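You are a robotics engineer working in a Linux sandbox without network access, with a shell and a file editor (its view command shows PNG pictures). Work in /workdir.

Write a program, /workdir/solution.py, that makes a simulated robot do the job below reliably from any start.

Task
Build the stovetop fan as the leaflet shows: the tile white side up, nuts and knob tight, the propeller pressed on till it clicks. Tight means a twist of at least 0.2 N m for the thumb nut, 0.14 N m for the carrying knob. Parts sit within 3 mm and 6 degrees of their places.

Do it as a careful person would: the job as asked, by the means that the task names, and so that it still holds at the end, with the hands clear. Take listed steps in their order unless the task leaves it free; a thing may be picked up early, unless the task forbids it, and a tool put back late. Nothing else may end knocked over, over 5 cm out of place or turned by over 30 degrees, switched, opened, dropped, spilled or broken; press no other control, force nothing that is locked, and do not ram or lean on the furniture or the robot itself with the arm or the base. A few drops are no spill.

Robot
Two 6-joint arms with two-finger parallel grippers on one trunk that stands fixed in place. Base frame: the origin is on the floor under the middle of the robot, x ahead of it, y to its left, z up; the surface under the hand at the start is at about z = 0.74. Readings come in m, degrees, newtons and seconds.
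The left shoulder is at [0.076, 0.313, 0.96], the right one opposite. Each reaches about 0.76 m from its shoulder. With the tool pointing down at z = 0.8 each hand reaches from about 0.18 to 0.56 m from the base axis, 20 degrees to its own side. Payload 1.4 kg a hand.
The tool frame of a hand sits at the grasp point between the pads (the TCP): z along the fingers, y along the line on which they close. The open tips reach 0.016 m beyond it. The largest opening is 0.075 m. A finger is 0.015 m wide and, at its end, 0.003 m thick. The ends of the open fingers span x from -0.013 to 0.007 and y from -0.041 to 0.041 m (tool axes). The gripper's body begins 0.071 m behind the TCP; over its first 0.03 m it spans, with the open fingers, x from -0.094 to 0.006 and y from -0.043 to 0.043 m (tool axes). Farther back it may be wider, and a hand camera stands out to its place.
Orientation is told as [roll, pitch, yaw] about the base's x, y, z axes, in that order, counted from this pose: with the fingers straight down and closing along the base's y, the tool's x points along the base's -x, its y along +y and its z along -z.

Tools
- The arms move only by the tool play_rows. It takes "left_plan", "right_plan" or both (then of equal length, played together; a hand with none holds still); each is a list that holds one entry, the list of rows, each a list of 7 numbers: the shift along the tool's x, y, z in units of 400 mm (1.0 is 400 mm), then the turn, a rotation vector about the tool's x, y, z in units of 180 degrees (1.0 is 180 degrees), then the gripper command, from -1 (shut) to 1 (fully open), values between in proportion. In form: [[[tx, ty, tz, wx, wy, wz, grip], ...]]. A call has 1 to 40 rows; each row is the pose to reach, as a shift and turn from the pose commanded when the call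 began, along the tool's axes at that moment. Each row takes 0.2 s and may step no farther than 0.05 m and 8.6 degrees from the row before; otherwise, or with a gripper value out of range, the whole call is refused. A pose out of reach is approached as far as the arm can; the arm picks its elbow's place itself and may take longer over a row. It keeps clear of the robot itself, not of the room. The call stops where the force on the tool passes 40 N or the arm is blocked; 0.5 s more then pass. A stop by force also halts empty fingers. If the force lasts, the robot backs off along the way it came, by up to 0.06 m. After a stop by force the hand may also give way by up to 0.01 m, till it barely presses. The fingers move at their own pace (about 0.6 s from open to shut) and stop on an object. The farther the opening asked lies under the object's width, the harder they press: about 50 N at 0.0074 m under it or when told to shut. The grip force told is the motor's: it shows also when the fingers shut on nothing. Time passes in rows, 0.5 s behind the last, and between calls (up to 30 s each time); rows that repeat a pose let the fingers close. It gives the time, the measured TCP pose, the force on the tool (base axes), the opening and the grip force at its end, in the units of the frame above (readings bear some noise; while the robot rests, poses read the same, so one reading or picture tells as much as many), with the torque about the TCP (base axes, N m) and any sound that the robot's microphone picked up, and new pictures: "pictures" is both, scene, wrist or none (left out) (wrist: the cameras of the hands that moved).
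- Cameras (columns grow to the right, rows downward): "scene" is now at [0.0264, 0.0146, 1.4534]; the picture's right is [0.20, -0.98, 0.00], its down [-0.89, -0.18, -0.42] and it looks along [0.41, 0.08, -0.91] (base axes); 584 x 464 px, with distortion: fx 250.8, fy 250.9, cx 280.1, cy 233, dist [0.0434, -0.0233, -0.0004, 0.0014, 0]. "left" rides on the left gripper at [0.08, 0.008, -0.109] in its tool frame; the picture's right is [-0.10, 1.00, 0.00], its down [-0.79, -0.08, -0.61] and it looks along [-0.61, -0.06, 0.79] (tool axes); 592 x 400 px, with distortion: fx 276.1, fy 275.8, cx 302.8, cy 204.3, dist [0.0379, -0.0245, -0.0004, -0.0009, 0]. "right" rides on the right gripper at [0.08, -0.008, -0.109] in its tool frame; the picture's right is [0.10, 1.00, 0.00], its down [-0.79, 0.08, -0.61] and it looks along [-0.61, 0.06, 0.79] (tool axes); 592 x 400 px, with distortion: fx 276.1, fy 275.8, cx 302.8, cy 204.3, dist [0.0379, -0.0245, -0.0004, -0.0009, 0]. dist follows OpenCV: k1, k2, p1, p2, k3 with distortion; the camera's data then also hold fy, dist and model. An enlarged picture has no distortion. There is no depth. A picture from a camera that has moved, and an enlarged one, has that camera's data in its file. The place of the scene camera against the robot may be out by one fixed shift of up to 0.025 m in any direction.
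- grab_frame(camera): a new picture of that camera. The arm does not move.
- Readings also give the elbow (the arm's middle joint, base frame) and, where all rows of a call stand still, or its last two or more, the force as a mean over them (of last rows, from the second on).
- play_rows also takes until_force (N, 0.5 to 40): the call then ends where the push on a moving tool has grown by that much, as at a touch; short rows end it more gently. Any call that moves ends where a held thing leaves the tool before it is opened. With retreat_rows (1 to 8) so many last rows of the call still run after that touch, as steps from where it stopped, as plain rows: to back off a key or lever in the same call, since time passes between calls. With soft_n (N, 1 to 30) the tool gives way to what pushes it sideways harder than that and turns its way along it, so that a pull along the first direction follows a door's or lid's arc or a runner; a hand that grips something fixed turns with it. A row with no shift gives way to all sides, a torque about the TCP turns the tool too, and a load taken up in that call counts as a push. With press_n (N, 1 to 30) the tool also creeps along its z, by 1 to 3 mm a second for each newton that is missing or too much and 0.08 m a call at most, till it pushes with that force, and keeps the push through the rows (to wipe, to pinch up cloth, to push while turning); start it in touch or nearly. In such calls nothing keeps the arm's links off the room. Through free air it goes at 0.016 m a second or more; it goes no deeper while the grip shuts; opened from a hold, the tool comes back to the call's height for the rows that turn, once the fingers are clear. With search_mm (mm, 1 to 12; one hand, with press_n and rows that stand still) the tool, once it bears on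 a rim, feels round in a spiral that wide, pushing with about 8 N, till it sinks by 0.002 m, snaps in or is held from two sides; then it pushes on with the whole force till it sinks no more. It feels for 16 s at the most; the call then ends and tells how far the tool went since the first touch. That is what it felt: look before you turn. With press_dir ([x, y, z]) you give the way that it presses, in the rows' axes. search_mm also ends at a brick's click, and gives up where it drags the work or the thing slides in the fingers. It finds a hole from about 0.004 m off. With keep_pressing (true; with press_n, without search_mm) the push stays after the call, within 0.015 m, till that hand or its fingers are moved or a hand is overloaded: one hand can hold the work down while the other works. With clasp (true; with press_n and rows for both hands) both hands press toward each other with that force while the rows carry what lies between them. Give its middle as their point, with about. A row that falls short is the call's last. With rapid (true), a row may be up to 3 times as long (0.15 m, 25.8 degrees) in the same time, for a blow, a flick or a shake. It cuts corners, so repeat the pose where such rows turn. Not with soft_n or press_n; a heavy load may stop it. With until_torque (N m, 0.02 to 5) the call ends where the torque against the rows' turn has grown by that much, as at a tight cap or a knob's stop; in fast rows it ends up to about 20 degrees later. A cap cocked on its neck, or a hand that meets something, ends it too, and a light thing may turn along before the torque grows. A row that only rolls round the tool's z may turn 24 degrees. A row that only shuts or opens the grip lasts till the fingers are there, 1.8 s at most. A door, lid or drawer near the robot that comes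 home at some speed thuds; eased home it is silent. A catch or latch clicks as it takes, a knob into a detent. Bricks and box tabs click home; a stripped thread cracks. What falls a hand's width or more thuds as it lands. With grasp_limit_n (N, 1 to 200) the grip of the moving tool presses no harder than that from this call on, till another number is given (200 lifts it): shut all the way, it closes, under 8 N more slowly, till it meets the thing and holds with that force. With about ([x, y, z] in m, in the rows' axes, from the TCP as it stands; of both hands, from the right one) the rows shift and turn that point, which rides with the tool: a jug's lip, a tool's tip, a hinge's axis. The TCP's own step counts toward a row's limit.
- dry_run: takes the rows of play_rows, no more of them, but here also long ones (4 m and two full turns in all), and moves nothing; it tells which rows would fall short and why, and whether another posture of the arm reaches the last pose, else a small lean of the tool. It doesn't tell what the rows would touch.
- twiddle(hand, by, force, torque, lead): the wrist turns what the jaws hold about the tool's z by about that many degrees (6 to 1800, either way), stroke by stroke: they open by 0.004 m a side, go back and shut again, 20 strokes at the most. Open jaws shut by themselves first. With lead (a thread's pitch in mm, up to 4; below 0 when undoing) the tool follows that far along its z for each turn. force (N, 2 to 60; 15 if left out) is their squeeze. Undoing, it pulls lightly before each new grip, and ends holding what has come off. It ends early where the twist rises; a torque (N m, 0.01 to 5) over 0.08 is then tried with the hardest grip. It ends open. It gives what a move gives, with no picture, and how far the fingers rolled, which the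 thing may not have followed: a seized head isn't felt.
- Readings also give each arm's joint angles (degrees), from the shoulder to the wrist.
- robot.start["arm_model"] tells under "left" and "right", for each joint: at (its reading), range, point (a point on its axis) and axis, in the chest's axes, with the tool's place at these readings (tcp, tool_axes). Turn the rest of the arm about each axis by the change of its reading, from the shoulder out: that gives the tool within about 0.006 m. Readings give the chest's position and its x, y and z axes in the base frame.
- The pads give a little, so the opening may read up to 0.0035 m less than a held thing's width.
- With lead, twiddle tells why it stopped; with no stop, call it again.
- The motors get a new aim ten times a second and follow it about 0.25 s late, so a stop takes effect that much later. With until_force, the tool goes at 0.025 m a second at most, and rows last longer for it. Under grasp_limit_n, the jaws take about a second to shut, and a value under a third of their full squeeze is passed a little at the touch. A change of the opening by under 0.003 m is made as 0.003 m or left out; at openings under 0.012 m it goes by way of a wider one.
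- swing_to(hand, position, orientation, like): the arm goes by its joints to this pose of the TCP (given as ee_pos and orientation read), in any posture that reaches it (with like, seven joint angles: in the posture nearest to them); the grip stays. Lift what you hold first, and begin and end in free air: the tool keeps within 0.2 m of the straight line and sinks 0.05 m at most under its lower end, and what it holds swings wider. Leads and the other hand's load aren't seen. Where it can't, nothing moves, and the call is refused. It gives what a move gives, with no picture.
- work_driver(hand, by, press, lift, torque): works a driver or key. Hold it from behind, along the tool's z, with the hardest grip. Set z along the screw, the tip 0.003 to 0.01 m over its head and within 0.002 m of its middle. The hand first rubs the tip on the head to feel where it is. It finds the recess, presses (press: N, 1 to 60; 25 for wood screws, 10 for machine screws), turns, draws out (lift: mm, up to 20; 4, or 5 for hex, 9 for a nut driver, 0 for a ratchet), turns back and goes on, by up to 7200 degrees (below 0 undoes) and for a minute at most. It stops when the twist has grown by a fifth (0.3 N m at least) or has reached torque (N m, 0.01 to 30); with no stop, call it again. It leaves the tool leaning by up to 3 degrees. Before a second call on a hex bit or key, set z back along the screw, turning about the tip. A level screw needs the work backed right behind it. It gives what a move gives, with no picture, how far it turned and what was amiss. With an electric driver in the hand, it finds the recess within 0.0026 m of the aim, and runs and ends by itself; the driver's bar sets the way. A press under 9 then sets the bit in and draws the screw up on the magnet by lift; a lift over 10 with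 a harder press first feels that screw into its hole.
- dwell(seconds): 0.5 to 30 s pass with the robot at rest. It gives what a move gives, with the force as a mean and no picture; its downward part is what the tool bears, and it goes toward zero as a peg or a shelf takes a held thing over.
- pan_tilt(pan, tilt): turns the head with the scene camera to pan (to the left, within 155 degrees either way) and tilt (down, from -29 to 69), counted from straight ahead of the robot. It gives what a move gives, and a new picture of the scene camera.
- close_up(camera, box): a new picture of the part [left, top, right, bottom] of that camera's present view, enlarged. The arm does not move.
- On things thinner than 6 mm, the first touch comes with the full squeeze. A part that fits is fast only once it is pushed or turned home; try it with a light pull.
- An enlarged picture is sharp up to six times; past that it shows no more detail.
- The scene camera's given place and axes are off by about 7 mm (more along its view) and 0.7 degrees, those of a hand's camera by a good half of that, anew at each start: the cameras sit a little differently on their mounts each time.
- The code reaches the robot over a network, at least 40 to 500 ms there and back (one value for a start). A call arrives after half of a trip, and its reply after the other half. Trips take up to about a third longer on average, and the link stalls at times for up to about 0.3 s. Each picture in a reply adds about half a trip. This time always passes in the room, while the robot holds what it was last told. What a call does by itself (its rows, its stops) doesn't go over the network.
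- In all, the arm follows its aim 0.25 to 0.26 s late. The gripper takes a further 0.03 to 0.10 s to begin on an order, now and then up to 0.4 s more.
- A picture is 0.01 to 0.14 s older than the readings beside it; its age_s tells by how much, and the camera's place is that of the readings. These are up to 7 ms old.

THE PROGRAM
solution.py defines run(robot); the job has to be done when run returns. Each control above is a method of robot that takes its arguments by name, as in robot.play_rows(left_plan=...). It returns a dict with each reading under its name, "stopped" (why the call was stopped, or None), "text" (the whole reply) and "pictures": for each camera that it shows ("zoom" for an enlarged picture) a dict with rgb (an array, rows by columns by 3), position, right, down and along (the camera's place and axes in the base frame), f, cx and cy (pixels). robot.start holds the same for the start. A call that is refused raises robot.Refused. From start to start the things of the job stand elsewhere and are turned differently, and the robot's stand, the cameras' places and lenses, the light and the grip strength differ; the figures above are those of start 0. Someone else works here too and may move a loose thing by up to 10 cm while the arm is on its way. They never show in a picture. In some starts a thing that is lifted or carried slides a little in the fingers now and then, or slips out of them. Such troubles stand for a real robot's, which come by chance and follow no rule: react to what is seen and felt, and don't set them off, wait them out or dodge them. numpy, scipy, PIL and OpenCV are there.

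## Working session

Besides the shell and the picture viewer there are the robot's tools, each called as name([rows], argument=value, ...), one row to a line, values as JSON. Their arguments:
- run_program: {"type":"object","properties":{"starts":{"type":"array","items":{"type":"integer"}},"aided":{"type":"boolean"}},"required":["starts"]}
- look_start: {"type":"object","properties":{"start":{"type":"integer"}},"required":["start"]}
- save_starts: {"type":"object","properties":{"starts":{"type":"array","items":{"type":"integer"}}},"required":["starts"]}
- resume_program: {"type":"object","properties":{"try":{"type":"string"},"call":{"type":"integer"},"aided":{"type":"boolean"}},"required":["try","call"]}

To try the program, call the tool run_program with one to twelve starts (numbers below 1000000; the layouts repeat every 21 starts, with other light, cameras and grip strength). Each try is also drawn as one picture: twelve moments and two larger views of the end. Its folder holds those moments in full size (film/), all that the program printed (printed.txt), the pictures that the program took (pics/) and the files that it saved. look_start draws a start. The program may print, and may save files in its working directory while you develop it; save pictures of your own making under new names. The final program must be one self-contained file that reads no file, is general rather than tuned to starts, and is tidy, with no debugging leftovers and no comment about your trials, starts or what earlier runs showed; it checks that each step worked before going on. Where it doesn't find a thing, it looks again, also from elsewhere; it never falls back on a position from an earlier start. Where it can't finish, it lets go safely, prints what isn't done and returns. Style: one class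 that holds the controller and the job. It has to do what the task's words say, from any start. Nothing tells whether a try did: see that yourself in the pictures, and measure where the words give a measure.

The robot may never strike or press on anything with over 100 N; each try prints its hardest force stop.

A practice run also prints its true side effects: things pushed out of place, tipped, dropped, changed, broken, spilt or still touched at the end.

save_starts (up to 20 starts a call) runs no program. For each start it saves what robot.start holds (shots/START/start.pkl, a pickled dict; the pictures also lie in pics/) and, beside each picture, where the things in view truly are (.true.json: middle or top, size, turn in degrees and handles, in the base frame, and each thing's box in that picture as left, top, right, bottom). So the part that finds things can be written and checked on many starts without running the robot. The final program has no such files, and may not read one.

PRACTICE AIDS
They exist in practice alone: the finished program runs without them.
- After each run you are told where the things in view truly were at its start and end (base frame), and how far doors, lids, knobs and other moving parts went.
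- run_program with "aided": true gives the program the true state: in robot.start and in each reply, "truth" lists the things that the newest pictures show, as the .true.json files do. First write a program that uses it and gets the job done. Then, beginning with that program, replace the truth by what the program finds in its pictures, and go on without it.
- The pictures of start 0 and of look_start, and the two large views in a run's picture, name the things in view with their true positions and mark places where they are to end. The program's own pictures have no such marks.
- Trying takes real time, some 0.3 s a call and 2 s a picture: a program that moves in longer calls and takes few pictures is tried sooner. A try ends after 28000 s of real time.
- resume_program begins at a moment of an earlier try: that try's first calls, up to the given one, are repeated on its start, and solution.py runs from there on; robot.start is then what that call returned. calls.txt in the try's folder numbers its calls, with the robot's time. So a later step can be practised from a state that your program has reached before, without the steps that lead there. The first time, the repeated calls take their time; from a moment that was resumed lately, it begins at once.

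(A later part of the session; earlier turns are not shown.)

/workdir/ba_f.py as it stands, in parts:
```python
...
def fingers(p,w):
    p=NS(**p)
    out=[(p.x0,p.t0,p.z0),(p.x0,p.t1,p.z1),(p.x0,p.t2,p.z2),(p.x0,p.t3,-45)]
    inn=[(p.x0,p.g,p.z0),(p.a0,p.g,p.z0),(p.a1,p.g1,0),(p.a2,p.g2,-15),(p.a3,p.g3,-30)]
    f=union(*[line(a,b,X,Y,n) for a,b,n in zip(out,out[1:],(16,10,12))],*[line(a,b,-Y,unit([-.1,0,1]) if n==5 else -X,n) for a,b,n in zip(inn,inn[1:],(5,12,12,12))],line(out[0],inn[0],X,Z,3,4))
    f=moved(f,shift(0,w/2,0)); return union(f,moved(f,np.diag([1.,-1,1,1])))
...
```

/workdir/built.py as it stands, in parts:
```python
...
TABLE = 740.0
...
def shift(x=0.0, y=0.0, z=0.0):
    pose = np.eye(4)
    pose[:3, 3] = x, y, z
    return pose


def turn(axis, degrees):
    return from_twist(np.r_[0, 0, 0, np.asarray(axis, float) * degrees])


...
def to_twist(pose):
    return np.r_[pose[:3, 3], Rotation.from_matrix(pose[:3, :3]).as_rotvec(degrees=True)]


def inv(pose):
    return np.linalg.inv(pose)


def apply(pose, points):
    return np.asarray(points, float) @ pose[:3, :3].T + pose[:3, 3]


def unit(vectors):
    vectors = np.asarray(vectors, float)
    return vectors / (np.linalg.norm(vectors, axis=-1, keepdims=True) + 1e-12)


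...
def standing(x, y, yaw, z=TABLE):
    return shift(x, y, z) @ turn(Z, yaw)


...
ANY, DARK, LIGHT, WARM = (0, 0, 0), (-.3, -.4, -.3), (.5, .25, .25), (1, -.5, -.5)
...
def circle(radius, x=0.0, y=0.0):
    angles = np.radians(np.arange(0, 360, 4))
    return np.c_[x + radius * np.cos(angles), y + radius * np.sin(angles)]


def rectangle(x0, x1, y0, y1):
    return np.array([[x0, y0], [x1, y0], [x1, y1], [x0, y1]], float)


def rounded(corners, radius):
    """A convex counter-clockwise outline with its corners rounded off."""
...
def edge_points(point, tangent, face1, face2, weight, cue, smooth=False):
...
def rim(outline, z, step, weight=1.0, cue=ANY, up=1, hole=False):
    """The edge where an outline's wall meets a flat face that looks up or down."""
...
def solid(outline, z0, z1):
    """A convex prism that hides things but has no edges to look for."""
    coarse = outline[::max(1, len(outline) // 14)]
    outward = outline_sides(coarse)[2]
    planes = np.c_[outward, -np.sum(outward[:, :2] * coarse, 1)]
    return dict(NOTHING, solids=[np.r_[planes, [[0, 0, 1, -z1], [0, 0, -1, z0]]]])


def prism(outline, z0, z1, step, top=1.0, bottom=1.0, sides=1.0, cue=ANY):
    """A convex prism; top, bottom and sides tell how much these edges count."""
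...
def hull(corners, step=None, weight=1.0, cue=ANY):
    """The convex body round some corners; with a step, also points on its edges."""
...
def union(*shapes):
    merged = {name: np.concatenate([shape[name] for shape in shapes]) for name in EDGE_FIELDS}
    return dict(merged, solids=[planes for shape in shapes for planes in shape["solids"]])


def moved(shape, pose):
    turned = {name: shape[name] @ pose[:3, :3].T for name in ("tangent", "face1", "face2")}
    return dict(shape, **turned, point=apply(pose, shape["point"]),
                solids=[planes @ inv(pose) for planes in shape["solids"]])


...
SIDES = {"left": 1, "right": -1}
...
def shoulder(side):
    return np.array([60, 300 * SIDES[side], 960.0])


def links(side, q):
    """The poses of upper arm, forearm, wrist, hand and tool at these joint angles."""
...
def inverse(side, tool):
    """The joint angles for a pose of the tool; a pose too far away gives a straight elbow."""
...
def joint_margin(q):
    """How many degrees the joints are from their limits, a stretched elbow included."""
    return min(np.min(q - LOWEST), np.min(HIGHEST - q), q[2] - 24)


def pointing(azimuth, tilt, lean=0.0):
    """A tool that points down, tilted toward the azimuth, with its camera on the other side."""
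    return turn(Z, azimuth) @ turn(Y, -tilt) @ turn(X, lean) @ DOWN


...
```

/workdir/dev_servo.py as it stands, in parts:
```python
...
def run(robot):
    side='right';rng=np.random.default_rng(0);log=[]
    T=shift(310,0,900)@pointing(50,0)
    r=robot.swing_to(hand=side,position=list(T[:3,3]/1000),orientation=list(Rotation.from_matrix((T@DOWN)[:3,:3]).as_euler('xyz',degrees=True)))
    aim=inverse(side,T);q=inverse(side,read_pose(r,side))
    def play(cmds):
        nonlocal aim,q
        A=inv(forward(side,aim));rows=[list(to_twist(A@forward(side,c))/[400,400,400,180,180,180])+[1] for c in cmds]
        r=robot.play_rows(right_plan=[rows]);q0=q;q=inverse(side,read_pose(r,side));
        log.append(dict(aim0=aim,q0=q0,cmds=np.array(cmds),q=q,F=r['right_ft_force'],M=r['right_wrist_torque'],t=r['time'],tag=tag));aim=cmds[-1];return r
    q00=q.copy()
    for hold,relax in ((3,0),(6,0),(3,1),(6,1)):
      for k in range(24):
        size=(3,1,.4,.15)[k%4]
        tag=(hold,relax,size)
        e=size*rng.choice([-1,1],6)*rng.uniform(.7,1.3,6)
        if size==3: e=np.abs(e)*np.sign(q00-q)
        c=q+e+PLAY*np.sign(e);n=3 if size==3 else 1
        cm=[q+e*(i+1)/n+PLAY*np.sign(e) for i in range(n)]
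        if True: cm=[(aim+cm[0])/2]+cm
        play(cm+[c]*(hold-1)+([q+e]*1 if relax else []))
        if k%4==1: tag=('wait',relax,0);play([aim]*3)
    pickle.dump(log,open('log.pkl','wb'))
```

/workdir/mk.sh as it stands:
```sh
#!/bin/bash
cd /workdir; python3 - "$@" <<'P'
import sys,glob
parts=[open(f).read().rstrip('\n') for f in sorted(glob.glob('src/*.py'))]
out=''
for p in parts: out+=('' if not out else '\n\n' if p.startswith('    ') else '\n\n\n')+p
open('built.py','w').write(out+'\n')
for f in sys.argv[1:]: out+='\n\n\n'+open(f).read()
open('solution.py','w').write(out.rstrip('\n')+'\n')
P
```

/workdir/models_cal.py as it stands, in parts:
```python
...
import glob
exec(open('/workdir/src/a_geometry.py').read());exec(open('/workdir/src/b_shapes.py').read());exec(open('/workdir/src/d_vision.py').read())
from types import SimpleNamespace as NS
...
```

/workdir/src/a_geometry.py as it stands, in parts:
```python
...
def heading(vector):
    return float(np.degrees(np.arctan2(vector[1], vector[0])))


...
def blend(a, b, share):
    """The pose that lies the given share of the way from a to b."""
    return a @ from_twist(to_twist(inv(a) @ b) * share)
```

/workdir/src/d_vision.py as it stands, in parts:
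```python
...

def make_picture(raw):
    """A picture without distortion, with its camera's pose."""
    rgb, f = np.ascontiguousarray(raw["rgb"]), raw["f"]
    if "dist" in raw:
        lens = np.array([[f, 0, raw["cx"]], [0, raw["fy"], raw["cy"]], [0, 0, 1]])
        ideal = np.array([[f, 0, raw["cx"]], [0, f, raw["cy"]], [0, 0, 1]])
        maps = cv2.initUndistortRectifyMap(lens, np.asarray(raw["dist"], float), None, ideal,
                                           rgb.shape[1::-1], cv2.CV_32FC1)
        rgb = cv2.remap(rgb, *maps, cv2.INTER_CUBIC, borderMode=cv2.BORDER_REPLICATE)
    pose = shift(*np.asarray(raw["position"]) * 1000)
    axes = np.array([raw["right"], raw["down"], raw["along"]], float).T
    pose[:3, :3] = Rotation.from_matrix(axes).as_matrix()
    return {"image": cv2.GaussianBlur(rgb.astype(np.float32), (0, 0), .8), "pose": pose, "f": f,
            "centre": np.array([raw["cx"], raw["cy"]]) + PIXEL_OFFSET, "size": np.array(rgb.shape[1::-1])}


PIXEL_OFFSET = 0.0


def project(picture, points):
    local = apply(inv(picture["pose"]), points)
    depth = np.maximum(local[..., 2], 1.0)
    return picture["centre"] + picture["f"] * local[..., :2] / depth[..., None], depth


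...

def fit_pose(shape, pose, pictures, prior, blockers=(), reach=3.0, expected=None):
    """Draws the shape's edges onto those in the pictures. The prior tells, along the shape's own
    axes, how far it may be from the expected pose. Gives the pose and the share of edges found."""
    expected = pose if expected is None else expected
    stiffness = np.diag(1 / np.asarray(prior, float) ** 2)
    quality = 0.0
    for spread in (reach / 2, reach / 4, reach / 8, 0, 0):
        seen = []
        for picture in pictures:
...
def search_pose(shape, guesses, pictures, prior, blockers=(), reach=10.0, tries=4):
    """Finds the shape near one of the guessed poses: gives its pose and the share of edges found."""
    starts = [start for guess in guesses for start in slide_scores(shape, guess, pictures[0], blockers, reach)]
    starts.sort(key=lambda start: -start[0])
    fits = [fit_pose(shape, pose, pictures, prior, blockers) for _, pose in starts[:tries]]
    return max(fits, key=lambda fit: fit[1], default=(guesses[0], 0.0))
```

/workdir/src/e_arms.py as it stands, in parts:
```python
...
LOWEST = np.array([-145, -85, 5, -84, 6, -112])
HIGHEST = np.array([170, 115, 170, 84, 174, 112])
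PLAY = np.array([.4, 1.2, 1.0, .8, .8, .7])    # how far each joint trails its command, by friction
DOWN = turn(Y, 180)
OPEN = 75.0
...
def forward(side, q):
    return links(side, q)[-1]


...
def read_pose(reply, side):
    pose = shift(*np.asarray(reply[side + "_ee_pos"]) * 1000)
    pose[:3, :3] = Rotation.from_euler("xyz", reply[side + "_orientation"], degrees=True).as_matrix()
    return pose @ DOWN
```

View /workdir/tmp/m.png

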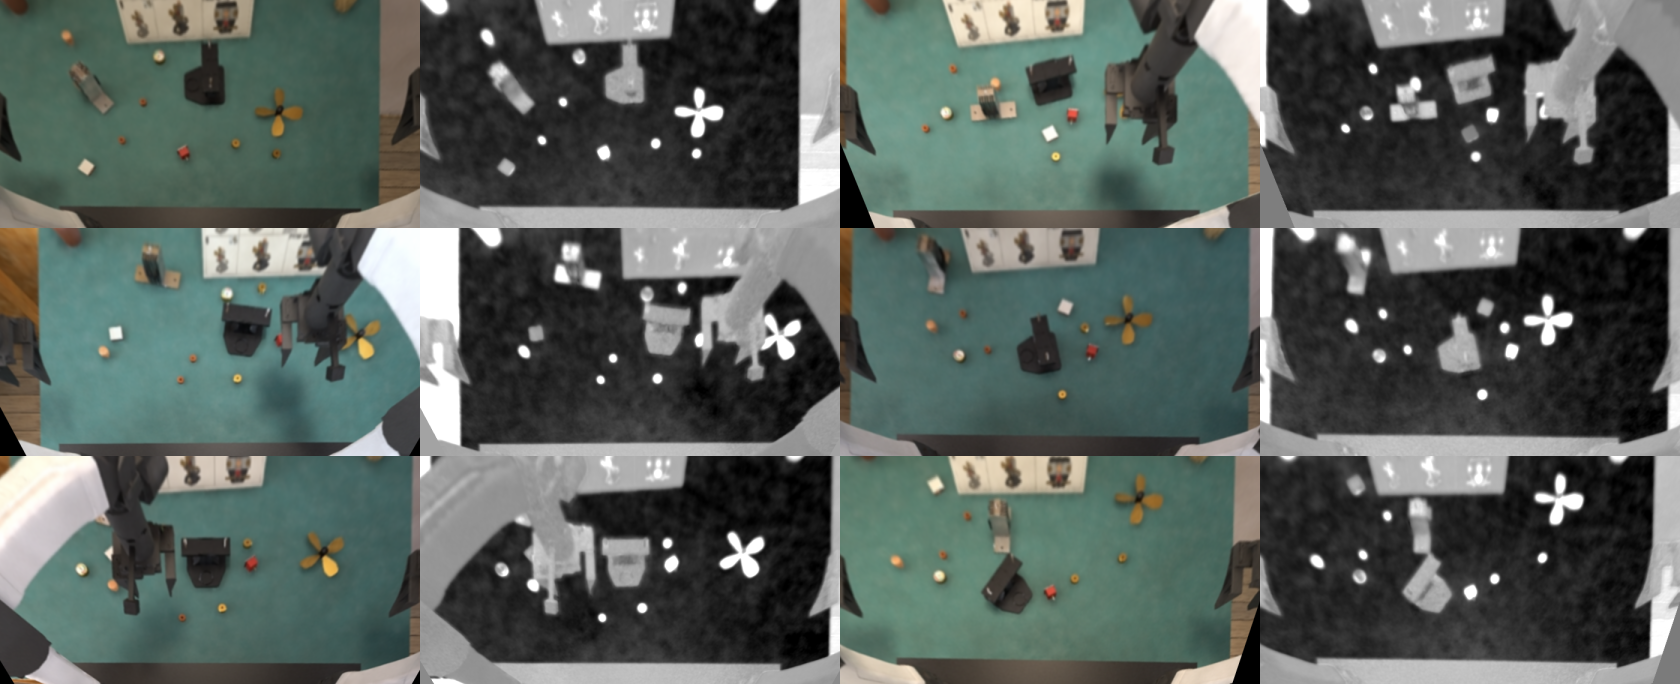

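```bash
cd /workdir; cat >> src/e_arms.py <<'E'


def jacobian(side, q):
    """How the tool shifts (mm) and turns (degrees) along its own axes for a degree of each joint."""
    back = inv(forward(side, q))
    return np.array([to_twist(back @ forward(side, q + step / 10)) * 10 for step in np.eye(6)]).T
E
./mk.sh; cat > t.py <<'E'
from built import *; import pickle,sys
np.set_printoptions(precision=3,suppress=True,linewidth=200)
for run in sys.argv[1:]:
    L=pickle.load(open(f'runs/{run}/log.pkl','rb'));tau=[];lag=[]
    for l in L:
        R=forward('right',l['q'])[:3,:3];J=jacobian('right',l['q'])
        tau.append(J[:3].T@(R.T@l['F'])*180/np.pi/1000+J[3:].T@(R.T@l['M']));lag.append(l['cmds'][-1]-l['q'])
    tau=np.array(tau);lag=np.radians(lag)
    for j in range(6):
        A=np.c_[lag[:,j],np.ones(len(lag))];x=np.linalg.lstsq(A,tau[:,j],rcond=None)[0];print(j+1,x,np.std(tau[:,j]-A@x).round(3),np.std(tau[:,j]).round(3))
E
python3 t.py 009_start1 009_start8
```

```text
1 [-31.693  -0.028] 0.204 0.244
2 [-0.087  0.066] 0.45 0.45
3 [-41.511  -0.008] 0.62 0.817
4 [13.504  0.025] 0.621 0.632
5 [-0.436  0.013] 0.103 0.103
6 [-3.072  0.001] 0.038 0.049
1 [-23.357  -0.017] 0.182 0.214
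2 [0.127 0.043] 0.437 0.437
3 [-49.398  -0.011] 0.508 0.803
4 [6.306 0.016] 0.614 0.617
5 [-1.808  0.013] 0.094 0.096
6 [-2.765 -0.002] 0.035 0.043
```

```bash
cd /workdir; cat > src/c_parts.py <<'E'
# ---------------------------------------------------------------- the parts
# Each part's origin is on its underside; the front of the fan is -y.

def square(half):
    return rectangle(-half, half, -half, half)


def foot_shape():
    base = rounded([(64.8, 49.9), (-64.8, 49.9), (-64.8, -30.2), (-40, -86.8), (40, -86.8), (64.8, -30.2)], 14)
    return union(prism(base, 0, 7.3, 3, cue=DARK), solid(rectangle(-24, 24, -15, 15), 8, 66),
                 solid(rectangle(-38, 38, -15, 15), 8, 16), solid(rectangle(-36, 36, -15, 15), 56, 66),
                 prism(rectangle(-74.7, 74.7, -25.7, 25.7), 66.5, 73.2, 2.5, cue=DARK),
                 *[prism(circle(3, x), 73.2, 102, 1.5, top=0, bottom=0, cue=LIGHT) for x in (-60, 60)],
                 rim(square(24.2), 74.7, 3, .3), rim(square(21.1), 74.7, 3, .3, hole=True),
                 rim(circle(23.1, 0, -57.8), 11.1, 3, .3), rim(circle(20, 0, -57.8), 11.1, 3, .3, hole=True))


def block_shape():
    return union(prism(rectangle(-75, 75, -25.9, 25.9), 0, 6.3, 2.5, bottom=.3, sides=.3),
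                 *[rim(circle(3.6, x), 6.3, 1.2, hole=True) for x in (-60, 60)],
                 prism(rectangle(-23.9, 23.9, -25.9, 25.9), 6.3, 87.5, 3, top=0, bottom=0, sides=.4),
                 *[rim(rectangle(x - 1.15, x + 1.15, -25.9, 25.9), 87.8, 3, .5) for x in np.linspace(-22.75, 22.75, 7)],
                 prism(rectangle(-23.8, 23.8, -8.9, 8.9), 87.8, 91.5, 2, bottom=0, sides=0),
                 prism(circle(2.85), 91.5, 100, 1.5, top=0, bottom=0),
                 *[prism(rectangle(x - 3.75, x + 3.75, -32.7, -29.5), 39.4, 69, 2, bottom=0, cue=DARK)
                   for x in (-19.55, 19.55)],
                 prism(rectangle(-23.3, 23.3, -32.7, -25.9), 36.1, 39.4, 2, cue=DARK))


def motor_shape():
    return union(prism(rectangle(-19, 19, -2, 0), 0, 30, 1.2, bottom=0, sides=.3),
                 prism(rectangle(-15, 15, -25, -2), 0, 30, 1.2, cue=WARM),
                 moved(prism(circle(2), 27, 42, 1, bottom=0), shift(z=15) @ turn(X, 90)))


def propeller_shape():
    return union(solid(circle(80), 0, 16), prism(circle(11), 0, 26, 1, top=0, cue=DARK))


SHAPES = {
    "foot": foot_shape(),
    "block": block_shape(),
    "propeller": propeller_shape(),
    "motor": motor_shape(),
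    "tile": union(prism(square(20), 8.5, 10, 1.5, bottom=0, sides=0, cue=LIGHT),
                  prism(square(20), 0, 5, 1.5, top=0, cue=WARM)),
    "thermometer": union(prism(circle(19), 0, 13, 1.5, top=0, cue=WARM), rim(circle(17), 15, 1.2, 2.5, cue=LIGHT)),
    "knob": union(prism(circle(9), 0, 13, 1, top=0, cue=WARM), prism(circle(15), 13, 27, 1, cue=WARM)),
    "nut": union(prism(circle(13.1), 0, 14, 1, cue=WARM), rim(circle(3.1), 14, .7, hole=True)),
    "spacer": union(prism(circle(11), 0, 10, .9, cue=WARM), rim(circle(3.5), 10, .9, hole=True)),
}
E
cat > src/f_gripper.py <<'E'
# ---------------------------------------------------------------- the gripper

FINGER = np.array([[16, -4.3, 2.8], [-11.2, -28.7, 7.6], [-30, -45.6, 15.4], [-40, -60, 19.7],
                   [-47, -90, 22.5], [-58, -90, 25]])    # along the tool's z: the far edge's x, the thickness
FLAT = 7.0    # the x of the fingers' flat side, which faces the camera
BODY = np.array([[-44, 0, -115, 54], [-44, 0, -160, 46], [30, 0, -125, 18], [55, 0, -122, 18], [85, 0, -115, 24],
                 *[[x, y, -80, 12] for x in (-88, -66, -44, -22, 0) for y in (-37, -12, 12, 37)]], float)


def both_fingers(shape, opening):
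    one = moved(shape, shift(y=opening / 2))
    return union(one, moved(one, np.diag([1.0, -1, 1, 1])))


def finger_outline(opening):
    """The edges of the fingers that the hand's own camera sees."""
    def line(a, b, face1, face2, count, weight=1):
        return edge_points(np.linspace(a, b, count + 2)[1:-1], unit(np.subtract(b, a)), face1, face2, weight, DARK)

    tip, heel = (FLAT, 0, 16), (-4.3, 0, 16)
    outer = [(FLAT, 2.8, 16), (FLAT, 7.6, -11.2), (FLAT, 21.7, -45)]
    inner = [heel, (-18.4, .1, 0), (-45.6, 2, -30)]
    return both_fingers(union(line(tip, outer[0], X, Z, 3, 4), line(tip, heel, -Y, Z, 5),
                              *[line(a, b, X, Y, 18) for a, b in zip(outer, outer[1:])],
                              *[line(a, b, -Y, -X, 16) for a, b in zip(inner, inner[1:])]), opening)


FINGER_SOLIDS = union(*[hull([(x, y, z) for z, far, thick in FINGER[k:k + 2] for x in (far, FLAT) for y in (0, thick)])
                        for k in range(len(FINGER) - 1)])


def gripper_shape(opening):
    return union(both_fingers(FINGER_SOLIDS, opening), solid(rectangle(-94, 6, -43, 43), -200, -71),
                 solid(rectangle(6, 100, -20, 20), -135, -112))


def finger_points():
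    points = []
    for z in np.linspace(16, -58, 12):
        far, thick = (np.interp(-z, -FINGER[:, 0], FINGER[:, k]) for k in (1, 2))
        points += [(x, y, z, 0) for x in np.linspace(far, FLAT, int((FLAT - far) / 12) + 2) for y in (0, thick)]
    return np.array(points)


FINGER_POINTS = finger_points()


def gripper_balls(opening):
    """Balls (x, y, z, radius) that stand for the gripper where room is checked."""
    finger = FINGER_POINTS + [0, opening / 2, 0, 0]
    return np.r_[finger, finger * [1, -1, 1, 1], BODY]


def arm_balls(side, q, tool_balls):
    """The balls of the forearm, the wrist and the tool in the base frame."""
    _, fore, wrist, hand, tool = links(side, q)
    centres = [*apply(fore, [[x, 0, 60] for x in (90, 140, 190)]), wrist[:3, 3], hand[:3, 3]]
    return np.r_[np.c_[centres, np.full(5, 45)], np.c_[apply(tool, tool_balls[:, :3]), tool_balls[:, 3]]]


def pack(solids):
    """The solids' planes in one array, with the row at which each solid begins."""
    return np.concatenate(solids), np.cumsum([0] + [len(planes) for planes in solids[:-1]])


def clearance(balls, packed):
    planes, starts = packed
    distances = np.maximum.reduceat(planes[:, :3] @ balls[:, :3].T + planes[:, 3:], starts)
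    return float(np.min(distances - balls[:, 3]))


TABLE_TOP = np.array([[0, 0, 1, -TABLE]])
TRUNK = union(solid(circle(45), TABLE, 1600), *[solid(circle(55, *shoulder(side)[:2]), TABLE, 990) for side in SIDES])
E
./mk.sh; cat > t.py <<'E'
from built import *; import time
np.set_printoptions(precision=0,suppress=True,linewidth=200)
def best(F,p,azs,tilts):
    out=[]
    for s in SIDES:
        b=(-99,)
        for az in azs:
            for t in tilts:
                q=inverse(s,F@shift(*p)@pointing(az,t));m=joint_margin(q)
                if m>b[0]: b=(m,az,t)
        out.append(f'{s[0]}:{b[0]:4.0f}')
    return ' '.join(out)
for x,y in ((290,0),(320,0)):
  for front in (180,160,130,-160,-130):
    F=standing(x,y,front+90)
    print(x,y,'front',front,'| therm',best(F,(0,-60,20),[90],[38]),'| block',best(F,(0,0,200),[90],[0,10]),'| motor',best(F,(0,-42,190),[90],[35]),'| knob',best(F,(0,0,220),[90],[0]),
     '| nutA',best(F,(60,0,125),[-30],[0]),best(F,(60,0,125),[30],[0]),'| nutB',best(F,(-60,0,125),[150],[0]),best(F,(-60,0,125),[210],[0]))
    for t in (20,30,40,50):
        res=[]
        for s in SIDES:
            ms=[]
            for spin in range(-90,91,15):
                P=F@shift(0,-100,138)@turn(X,90)
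                ms.append((joint_margin(inverse(s,P@turn(Z,spin)@pointing(-90,t))),spin))
            res.append(f'{s[0]}: {max(ms)[0]:.0f} spin {max(ms)[1]} (0:{ms[6][0]:.0f})')
        print('      prop t',t,res)
E
python3 t.py
```

```text
290 0 front 180 | therm l:  42 r:  42 | block l:  18 r:  18 | motor l:  36 r:  36 | knob l:   5 r:   5 | nutA l:  18 r: -52 l:  14 r:  13 | nutB l:  13 r:  14 l: -52 r:  18
      prop t 20 ['l: 17 spin -15 (0:15)', 'r: 17 spin 15 (0:15)']
      prop t 30 ['l: 26 spin -15 (0:25)', 'r: 26 spin 15 (0:25)']
      prop t 40 ['l: 30 spin 15 (0:30)', 'r: 30 spin -15 (0:30)']
      prop t 50 ['l: 25 spin 15 (0:25)', 'r: 25 spin -15 (0:25)']
290 0 front 160 | therm l:  28 r:  19 | block l:  20 r:  15 | motor l:  50 r:  19 | knob l:   3 r:   6 | nutA l:  23 r: -57 l:  17 r: -11 | nutB l:  30 r:  12 l: -28 r:  15
      prop t 20 ['l: 1 spin -75 (0:-12)', 'r: 11 spin -45 (0:-3)']
      prop t 30 ['l: 5 spin -75 (0:-5)', 'r: 21 spin -30 (0:8)']
      prop t 40 ['l: 8 spin -60 (0:-4)', 'r: 31 spin -15 (0:16)']
      prop t 50 ['l: 5 spin -60 (0:-5)', 'r: 38 spin -15 (0:21)']
290 0 front 130 | therm l:  18 r: -14 | block l:  22 r:  13 | motor l:  44 r:  -9 | knob l:   2 r:   9 | nutA l:  10 r: -17 l:  24 r: -50 | nutB l:  25 r:  14 l:   5 r:  12
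      prop t 20 ['l: -75 spin -15 (0:-76)', 'r: -50 spin -15 (0:-51)']
      prop t 30 ['l: -39 spin -45 (0:-64)', 'r: -39 spin -30 (0:-43)']
      prop t 40 ['l: -21 spin -75 (0:-63)', 'r: -2 spin -60 (0:-36)']
      prop t 50 ['l: -6 spin -90 (0:-63)', 'r: 22 spin -45 (0:-23)']
290 0 front -160 | therm l:  19 r:  28 | block l:  15 r:  20 | motor l:  19 r:  50 | knob l:   6 r:   3 | nutA l:  15 r: -28 l:  12 r:  30 | nutB l: -11 r:  17 l: -57 r:  23
      prop t 20 ['l: 11 spin 45 (0:-3)', 'r: 1 spin 75 (0:-12)']
      prop t 30 ['l: 21 spin 30 (0:8)', 'r: 5 spin 75 (0:-5)']
      prop t 40 ['l: 31 spin 15 (0:16)', 'r: 8 spin 60 (0:-4)']
      prop t 50 ['l: 38 spin 15 (0:21)', 'r: 5 spin 60 (0:-5)']
290 0 front -130 | therm l: -14 r:  18 | block l:  13 r:  22 | motor l:  -9 r:  44 | knob l:   9 r:   2 | nutA l:  12 r:   5 l:  14 r:  25 | nutB l: -50 r:  24 l: -17 r:  10
      prop t 20 ['l: -50 spin 15 (0:-51)', 'r: -75 spin 15 (0:-76)']
      prop t 30 ['l: -39 spin 30 (0:-43)', 'r: -39 spin 45 (0:-64)']
      prop t 40 ['l: -2 spin 60 (0:-36)', 'r: -21 spin 75 (0:-63)']
      prop t 50 ['l: 22 spin 45 (0:-23)', 'r: -6 spin 90 (0:-63)']
320 0 front 180 | therm l:  44 r:  44 | block l:  16 r:  16 | motor l:  39 r:  39 | knob l:   1 r:   1 | nutA l:  15 r: -48 l:   9 r:  16 | nutB l:  16 r:   9 l: -48 r:  15
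      prop t 20 ['l: 15 spin -30 (0:14)', 'r: 15 spin 30 (0:14)']
      prop t 30 ['l: 24 spin -15 (0:24)', 'r: 24 spin 15 (0:24)']
      prop t 40 ['l: 21 spin -15 (0:21)', 'r: 21 spin 15 (0:21)']
      prop t 50 ['l: 18 spin -15 (0:17)', 'r: 18 spin 15 (0:17)']
320 0 front 160 | therm l:  31 r:  25 | block l:  18 r:  13 | motor l:  52 r:  21 | knob l:  -0 r:   4 | nutA l:  21 r: -62 l:  14 r:  -7 | nutB l:  28 r:   6 l: -24 r:  10
      prop t 20 ['l: -8 spin -90 (0:-27)', 'r: 14 spin -30 (0:3)']
      prop t 30 ['l: -0 spin -75 (0:-18)', 'r: 25 spin -15 (0:14)']
      prop t 40 ['l: 2 spin -75 (0:-14)', 'r: 33 spin -15 (0:20)']
      prop t 50 ['l: 3 spin -60 (0:-14)', 'r: 42 spin -15 (0:24)']
320 0 front 130 | therm l:  23 r: -10 | block l:  19 r:  11 | motor l:  48 r:  -8 | knob l:  -1 r:   7 | nutA l:   6 r: -22 l:  22 r: -46 | nutB l:  21 r:   8 l:   8 r:   6
      prop t 20 ['l: -56 spin 15 (0:-67)', 'r: -48 spin -30 (0:-50)']
      prop t 30 ['l: -32 spin -45 (0:-67)', 'r: -35 spin -45 (0:-42)']
      prop t 40 ['l: -20 spin 75 (0:-66)', 'r: 8 spin -60 (0:-35)']
      prop t 50 ['l: -33 spin -75 (0:-66)', 'r: 27 spin -45 (0:-28)']
320 0 front -160 | therm l:  25 r:  31 | block l:  13 r:  18 | motor l:  21 r:  52 | knob l:   4 r:  -0 | nutA l:  10 r: -24 l:   6 r:  28 | nutB l:  -7 r:  14 l: -62 r:  21
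      prop t 20 ['l: 14 spin 30 (0:3)', 'r: -8 spin 90 (0:-27)']
      prop t 30 ['l: 25 spin 15 (0:14)', 'r: -0 spin 75 (0:-18)']
      prop t 40 ['l: 33 spin 15 (0:20)', 'r: 2 spin 75 (0:-14)']
      prop t 50 ['l: 42 spin 15 (0:24)', 'r: 3 spin 60 (0:-14)']
320 0 front -130 | therm l: -10 r:  23 | block l:  11 r:  19 | motor l:  -8 r:  48 | knob l:   7 r:  -1 | nutA l:   6 r:   8 l:   8 r:  21 | nutB l: -46 r:  22 l: -22 r:   6
      prop t 20 ['l: -48 spin 30 (0:-50)', 'r: -56 spin -15 (0:-67)']
      prop t 30 ['l: -35 spin 45 (0:-42)', 'r: -32 spin 45 (0:-67)']
      prop t 40 ['l: 8 spin 60 (0:-35)', 'r: -20 spin -75 (0:-66)']
      prop t 50 ['l: 27 spin 45 (0:-28)', 'r: -33 spin 75 (0:-66)']
```

```bash
cd /workdir; sed -i 's/^PLAY = .*/PLAY = np.array([.43, 1.45, .9, .78, .78, .78])    # how far each joint trails its command, by friction\nSCATTER = np.array([.09, .3, .13, .13, .09, .1])    # how far from the intended angle it then stops/' src/e_arms.py
sed -i 's/solid(circle(45), TABLE, 1600)/solid(circle(25, -40), TABLE, 1600)/' src/f_gripper.py
python3 - <<'E'
s=open('src/d_vision.py').read()
s=s.replace('''def make_picture(raw):
    """A picture without distortion, with its camera's pose."""
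''','''def camera_pose(raw):
    pose = shift(*np.asarray(raw["position"]) * 1000)
    pose[:3, :3] = Rotation.from_matrix(np.array([raw["right"], raw["down"], raw["along"]], float).T).as_matrix()
    return pose


def make_picture(raw):
    """A picture without distortion, with its camera's pose."""
''')
s=s.replace('''    pose = shift(*np.asarray(raw["position"]) * 1000)
    axes = np.array([raw["right"], raw["down"], raw["along"]], float).T
    pose[:3, :3] = Rotation.from_matrix(axes).as_matrix()
    return {"image": cv2.GaussianBlur(rgb.astype(np.float32), (0, 0), .8), "pose": pose, "f": f,
            "centre": np.array([raw["cx"], raw["cy"]]) + PIXEL_OFFSET, "size": np.array(rgb.shape[1::-1])}


PIXEL_OFFSET = 0.0
''','''    return {"image": cv2.GaussianBlur(rgb.astype(np.float32), (0, 0), .8), "pose": camera_pose(raw), "f": f,
            "centre": np.array([raw["cx"], raw["cy"]]), "size": np.array(rgb.shape[1::-1])}
''')
open('src/d_vision.py','w').write(s)
E
cat > src/k_motion.py <<'E'
class Setback(Exception):
    """A move or a look did not work out."""


class FanBuilder:
    """Holds the controller and the job."""

    def __init__(self, robot):
        self.robot = robot
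        self.random = np.random.default_rng(0)
        self.arms = {side: SimpleNamespace(side=side, offsets=np.zeros(6), opening=OPEN, load=None) for side in SIDES}
        self.note(robot.start)
        self.cameras = {name: make_picture(raw) for name, raw in robot.start["pictures"].items()}
        for side, arm in self.arms.items():
            arm.aim = arm.q
            arm.mount = arm.told_mount = inv(read_pose(robot.start, side)) @ self.cameras[side]["pose"]
        self.head_error = np.eye(4)
        self.parts = []
        self.clutter = [np.array([[0, 0, 1, -TABLE - 120]])]

    # ------------------------------------------------------------ moving

    def call(self, tool, **arguments):
        reply = getattr(self.robot, tool)(**arguments)
        self.note(reply)
        return reply

    def note(self, reply):
        for side, arm in self.arms.items():
            if side + "_ee_pos" in reply:
                arm.q = inverse(side, read_pose(reply, side))
                arm.width = reply[side + "_width"] * 1000
                arm.force = np.array(reply[side + "_ft_force"])

    def tool(self, arm, q=None):
        """Where the tool truly is at these joint readings."""
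        q = arm.q if q is None else q
        return forward(arm.side, q + arm.offsets)

    def joints(self, arm, pose):
        """The joint readings at which the tool is truly at this pose."""
        return inverse(arm.side, pose) - arm.offsets

    def rows(self, arm, aims, openings):
        back = inv(forward(arm.side, arm.aim))
        return [[*map(float, to_twist(back @ forward(arm.side, aim)) / np.repeat([400, 180], 3)), opening / OPEN * 2 - 1]
                for aim, opening in zip(aims, openings)]

    def send(self, arm, aims, openings=None, **options):
        """Commands these joint angles, one set a row. Gives the reason if the arm was stopped."""
        openings = [arm.opening] * len(aims) if openings is None else openings
        for k in range(0, len(aims), 40):
            plan = {arm.side + "_plan": [self.rows(arm, aims[k:k + 40], openings[k:k + 40])]}
            reply = self.call("play_rows", **plan, **options)
            arm.aim, arm.opening = aims[k:k + 40][-1], openings[k:k + 40][-1]
            if reply["stopped"]:
                arm.aim = arm.q
                return reply["stopped"]
        return None

    def lead(self, arm, path, pace, start=None):
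        """The aims that take the joints along a path in spite of their friction."""
        def steps(a, b, share):
            twist = to_twist(inv(forward(arm.side, a)) @ forward(arm.side, b))
            size = max(np.linalg.norm(twist[:3]) / 40, np.linalg.norm(twist[3:]) / 7, np.abs(b - a).max() / 6)
            return int(size / share) + 1

        last, aims = (arm.q, [arm.aim]) if start is None else (start, [start])
        for q in path:
            ahead = PLAY * np.sign(q - last) * (np.abs(q - last) > .02)
            for aim in np.linspace(last, q, steps(last, q, pace) + 1)[1:] + ahead:
                aims += list(np.linspace(aims[-1], aim, steps(aims[-1], aim, 1) + 1)[1:])
            last = q
        return aims[1:]

    def follow(self, arm, path, pace=.7):
        aims = self.lead(arm, path, pace)
        if self.send(arm, aims + [aims[-1]] * 2 + [path[-1]]):
            raise Setback(f"the {arm.side} arm was stopped")

    def line(self, arm, start, goal):
        twist = to_twist(inv(start) @ goal)
        count = int(max(np.linalg.norm(twist[:3]) / 15, np.linalg.norm(twist[3:]) / 8)) + 1
        return [self.joints(arm, blend(start, goal, (k + 1) / count)) for k in range(count)]

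    def slide(self, arm, goal, pace=.4):
        """Moves the tool along a straight line."""
        self.follow(arm, self.line(arm, self.tool(arm), goal), pace)

    def nudge(self, arm, goal, point=(0, 0, 0), leeway=(.3, .3, .3, .5, .5, .5)):
        """A small correction with those joints that do more good than their scatter does harm.
        The leeway tells how much errors at that point of the tool matter, along the base's axes."""
        now = self.tool(arm) @ shift(*point)
        axes = np.kron(np.eye(2), now[:3, :3]) / np.asarray(leeway)[:, None]
        error = axes @ to_twist(inv(now) @ goal @ shift(*point))
        effect = axes @ jacobian(arm.side, arm.q + arm.offsets, point)
        choices = []
        for used in map(np.array, itertools.product((False, True), repeat=6)):
            step = np.linalg.lstsq(effect * used, error, rcond=None)[0] * used
            harm = np.sum((effect * used * SCATTER) ** 2)
            choices.append((np.sum((error - effect @ step) ** 2) + harm, step))
        step = min(choices, key=lambda choice: choice[0])[1]
        if step.any():
            self.follow(arm, [arm.q + step], .4)
        return step.any()

    def grip(self, arm, opening):
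        self.send(arm, [arm.aim], [opening])

    def obstacles(self, arm, without=()):
        solids = [TABLE_TOP, *TRUNK["solids"], *self.clutter]
        for part in self.parts:
            if part.hand is None and not any(part is other for other in without):
                solids += [planes @ inv(part.pose) for planes in part.shape["solids"]]
        other = self.other(arm)
        return pack(solids + moved(gripper_shape(other.width), self.tool(other))["solids"])

    def other(self, arm):
        return self.arms["left" if arm.side == "right" else "right"]

    def balls(self, arm):
        balls = gripper_balls(max(arm.width, arm.opening))
        return balls if arm.load is None else np.r_[balls, part_balls(arm.load.shape, arm.load.in_hand)]

    def room(self, arm, q, balls, obstacles):
        return clearance(arm_balls(arm.side, q + arm.offsets, balls), obstacles)

    def route(self, arm, start, goal):
        """Joint angles by way of which the arm gets from start to goal without touching anything."""
        balls, obstacles = self.balls(arm), self.obstacles(arm)
        ends = [self.room(arm, q, balls, obstacles) - 2 for q in (start, goal)]

        def is_free(path):
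            for a, b in zip(path, path[1:]):
                for q in np.linspace(a, b, int(np.abs(b - a).max() / 2.5) + 2):
                    needed = min(22, *(room + .5 * np.abs(q - end).max() for room, end in zip(ends, (start, goal))))
                    if joint_margin(q) < -3 or self.room(arm, q, balls, obstacles) < needed:
                        return False
            return True

        for attempt in range(300):
            lift, pull = self.random.random((2, 2)) * min(40, 1.0 * attempt)
            vias = [np.clip(q + [0, -up - back, back, up, 0, 0], LOWEST, HIGHEST)
                    for q, up, back in zip((start, goal), lift, pull)]
            if attempt > 60 and attempt % 2:
                vias.insert(1, np.clip(np.mean(vias, 0) + self.random.normal(0, 20, 6), LOWEST, HIGHEST))
            if is_free([start, *vias, goal]):
                return [*vias, goal] if attempt else [goal]
        raise Setback(f"the {arm.side} arm finds no free way")

    def travel(self, arm, goal):
        self.follow(arm, self.route(arm, arm.q, self.joints(arm, goal)), .5 if arm.load else .8)

    def anchor(self, arm):
        """In free air: commands the present pose anew, so that the command is known again."""
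        pose = forward(arm.side, arm.q)
        orientation = Rotation.from_matrix((pose @ DOWN)[:3, :3]).as_euler("xyz", degrees=True)
        arm.aim = arm.q
        try:
            self.call("swing_to", hand=arm.side, position=list(pose[:3, 3] / 1000), orientation=list(orientation))
        except self.robot.Refused:
            pass

    def park(self, arm):
        sign = SIDES[arm.side]
        goal = shift(170, 490 * sign, 950) @ pointing(60 * sign, 10)
        if np.abs(self.joints(arm, goal) - arm.q).max() > 8:
            self.travel(arm, goal)
E
cat > src/l_looking.py <<'E'
    # ------------------------------------------------------------ looking

    def camera(self, name):
        """That camera's whole view as it is now, without a new picture."""
        if name == "scene":
            return dict(self.cameras[name], pose=self.cameras[name]["pose"] @ self.head_error)
        return dict(self.cameras[name], pose=self.tool(self.arms[name]) @ self.arms[name].mount)

    def zoom(self, name, points, margin):
        """An enlarged picture of these points and of a margin round them."""
        view = self.camera(name)
        pixels, depth = project(view, points)
        size, spare = view["size"], (margin * view["f"] / depth)[:, None]
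        low, high = np.clip((pixels - spare).min(0), 0, size), np.clip((pixels + spare).max(0), 0, size)
        half = size * np.clip(np.max((high - low) / size), 1 / 6, .98) / 2
        middle = np.clip((low + high) / 2, half, size - half)
        reply = self.call("close_up", camera=name, box=[int(v) for v in (*(middle - half), *(middle + half))])
        picture = make_picture(reply["pictures"]["zoom"])
        if name in self.arms:
            self.arms[name].q = inverse(name, picture["pose"] @ inv(self.arms[name].told_mount))
        return dict(picture, pose=self.camera(name)["pose"])

    def blockers(self, without=()):
        """The solids that may hide something."""
        solids = []
        for arm in self.arms.values():
            solids += moved(gripper_shape(arm.width), self.tool(arm))["solids"][:-1]
        for part in self.parts:
            if not any(part is other for other in without):
                pose = part.pose if part.hand is None else self.tool(part.hand) @ part.in_hand
                solids += [planes @ inv(pose) for planes in part.shape["solids"]]
        return solids

    def find_mount(self, arm):
        """Finds where the hand's camera truly sits from the outline of the fingers."""
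        for azimuth in (0, -30, 30):
            self.travel(arm, shift(200, 300 * SIDES[arm.side], 950) @ pointing(azimuth, 10))
            self.grip(arm, 50)
            outline, tool = finger_outline(arm.width), self.tool(arm)
            picture = self.zoom(arm.side, apply(tool, outline["point"]), 10)
            guesses = [tool @ shift(*arm.mount[:3, 2] * depth) for depth in range(-18, 19, 6)]
            pose, quality = search_pose(outline, guesses, [picture], [8, 8, 8, .15, .15, .15], reach=12)
            if quality > .6:
                arm.mount = inv(pose) @ picture["pose"]
                return
        raise Setback(f"the {arm.side} camera does not show the fingers")

    def viewpoint(self, arm, point, swing, tilt, nearest):
        """A free pose from which the hand's camera looks at the point, or None."""
        balls, obstacles = self.balls(arm), self.obstacles(arm)
        azimuth = heading(point - shoulder(arm.side)) + swing
        for distance, more in itertools.product(np.arange(nearest, 420, 30), (0, 10, 20, 30)):
            pose = shift(*point) @ pointing(azimuth, tilt + more) @ shift(*-apply(arm.mount, [0, 0, distance]))
            q = self.joints(arm, pose)
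            if joint_margin(q) > 2 and self.room(arm, q, balls, obstacles) > 30:
                return pose
        return None
E
python3 - <<'E'
s=open('/workdir/src/e_arms.py').read()
i=s.index('def jacobian')
s=s[:i]+'''def jacobian(side, q, point):
    """How a point of the tool shifts and turns along the tool's axes for a degree of each joint."""
    back = inv(forward(side, q) @ shift(*point))
    return np.array([to_twist(back @ forward(side, q + step / 10) @ shift(*point)) * 10 for step in np.eye(6)]).T
'''
open('/workdir/src/e_arms.py','w').write(s)
s=open('/workdir/src/f_gripper.py').read()
s=s.replace('''def arm_balls(''','''def part_balls(shape, pose):
    points = apply(pose, shape["point"][::max(1, len(shape["point"]) // 150)])
    return np.c_[points, np.zeros(len(points))]


def arm_balls(''')
open('/workdir/src/f_gripper.py','w').write(s)
E
cat > devlib.py <<'E'
import pickle,os
np.set_printoptions(precision=2,suppress=True,linewidth=200)
def truth_pose(t):
    n=t['name'].split()[-1]; c=np.array(t['centre'])*1000
    return standing(c[0],c[1],t['yaw'])@shift(*{'foot':(0,18.5,0),'block':(0,3.5,0),'motor':(0,21.5,0)}.get(n,(0,0,0)))
def small(p): return {k:(np.clip(np.rint(v),0,255).astype(np.uint8) if k=='image' else v) for k,v in p.items() if isinstance(k,str)}
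E
cat > dev_data.py <<'E'
def run(robot):
    b=FanBuilder(robot);D=dict(scene=[],foot=[],parts=[])
    for arm in b.arms.values():
        b.find_mount(arm);print(arm.side,to_twist(inv(arm.told_mount)@arm.mount));b.park(arm)
    r=b.call('pan_tilt',pan=0,tilt=55);b.cameras['scene']=make_picture(r['pictures']['scene']);D['wide']=small(b.cameras['scene']);D['truth']=r['truth']
    for x0,x1 in ((200,500),(500,880)):
        for y0 in (-640,-320,0,320):
            D['scene'].append(small(b.zoom('scene',np.array([[x,y,745] for x in(x0,x1) for y in(y0,y0+320)]),5)))
    T=r['truth']['things'] if isinstance(r['truth'],dict) else r['truth']
    for t in T:
        n=t['name'].split()[-1];b.parts.append(SimpleNamespace(kind=n,shape=SHAPES[n],pose=truth_pose(t),hand=None))
    b.clutter=[solid(rectangle(800,900,-400,400),740,1100)['solids'][0]]
    foot=[p for p in b.parts if p.kind=='foot'][0]
    for p in b.parts:
        if p.kind in('foot','block','propeller'): D['scene'].append(small(b.zoom('scene',apply(p.pose,[[0,0,30]]),120)))
    try:
      for arm in b.arms.values():
        for swing,tilt in ((-40,0),(0,0),(0,30),(40,0),(40,25)):
            v=b.viewpoint(arm,apply(foot.pose,[0,-10,50]),swing,tilt,240)
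            if v is None: continue
            b.travel(arm,v);pic=b.zoom(arm.side,apply(foot.pose,foot.shape['point']),25)
            D['foot'].append(dict(side=arm.side,q=arm.q,mount=arm.mount,pic=small(pic),truth=foot.pose,width=arm.width))
        mine=[p for p in b.parts if p.kind!='foot' and (p.pose[1,3]>0)==(arm.side=='left')]
        for p in sorted(mine,key=lambda p:p.pose[1,3]*SIDES[arm.side]):
            big=p.kind in('block','propeller')
            for swing,tilt in ((-30,0),(30,25))+(((30,0),(0,40)) if p.kind=='propeller' else ()):
                v=b.viewpoint(arm,apply(p.pose,[0,0,45 if p.kind=='block' else 10]),swing,tilt,220 if big else 170)
                if v is None: continue
                b.travel(arm,v);pic=b.zoom(arm.side,apply(p.pose,[[0,0,45 if p.kind=='block' else 10]]),105 if big else 45)
                D['parts'].append(dict(kind=p.kind,side=arm.side,q=arm.q,mount=arm.mount,pic=small(pic),truth=p.pose,width=arm.width))
        b.park(arm)
    except Setback as e: print('setback',e)
    pickle.dump(D,open('log.pkl','wb'))
E
./mk.sh devlib.py dev_data.py; python3 -c "import solution"
```

```text
(no output)
```

run_program(starts=[1], aided=true)

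```text
start 1: the program ran to its end; ended at 190 s after 84 calls; force stops 0; side effects: none; picture: runs/010_start1/film.png
truly, at the start (base frame, m): fan foot middle [0.314, -0.025, 0.791], turned -60.0 degrees; round thermometer middle [0.57, -0.135, 0.747], turned -151.0 degrees; thermo tile middle [0.479, 0.093, 0.745], turned -38.0 degrees; finned block middle [0.587, 0.217, 0.79], turned -105.0 degrees; fan motor middle [0.453, -0.207, 0.755], turned -101.0 degrees; insulating spacer middle [0.545, 0.029, 0.745], turned 3.0 degrees; insulating spacer middle [0.477, 0.157, 0.745], turned 69.0 degrees; thumb nut middle [0.508, -0.279, 0.747], turned -176.0 degrees; thumb nut middle [0.381, -0.318, 0.747], turned 40.0 degrees; carrying knob middle [0.672, -0.027, 0.754], turned -23.0 degrees; propeller middle [0.539, -0.455, 0.755], turned 47.0 degrees
truly, at the end (base frame, m): fan foot middle [0.314, -0.025, 0.791], turned -60.0 degrees; round thermometer middle [0.57, -0.135, 0.747], turned -151.0 degrees; thermo tile middle [0.479, 0.093, 0.745], turned -38.0 degrees; finned block middle [0.587, 0.217, 0.79], turned -105.0 degrees; fan motor middle [0.453, -0.207, 0.755], turned -101.0 degrees; insulating spacer middle [0.545, 0.029, 0.745], turned 3.0 degrees; insulating spacer middle [0.477, 0.157, 0.745], turned 69.0 degrees; thumb nut middle [0.508, -0.279, 0.747], turned -176.0 degrees; thumb nut middle [0.381, -0.318, 0.747], turned 40.0 degrees; carrying knob middle [0.672, -0.027, 0.754], turned -23.0 degrees; propeller middle [0.539, -0.455, 0.755], turned 47.0 degrees
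left [ 1.57 -0.34  2.2   0.11  0.22  0.12]
right [ 4.15 -1.14 -6.68  0.11  0.04 -0.37]
```

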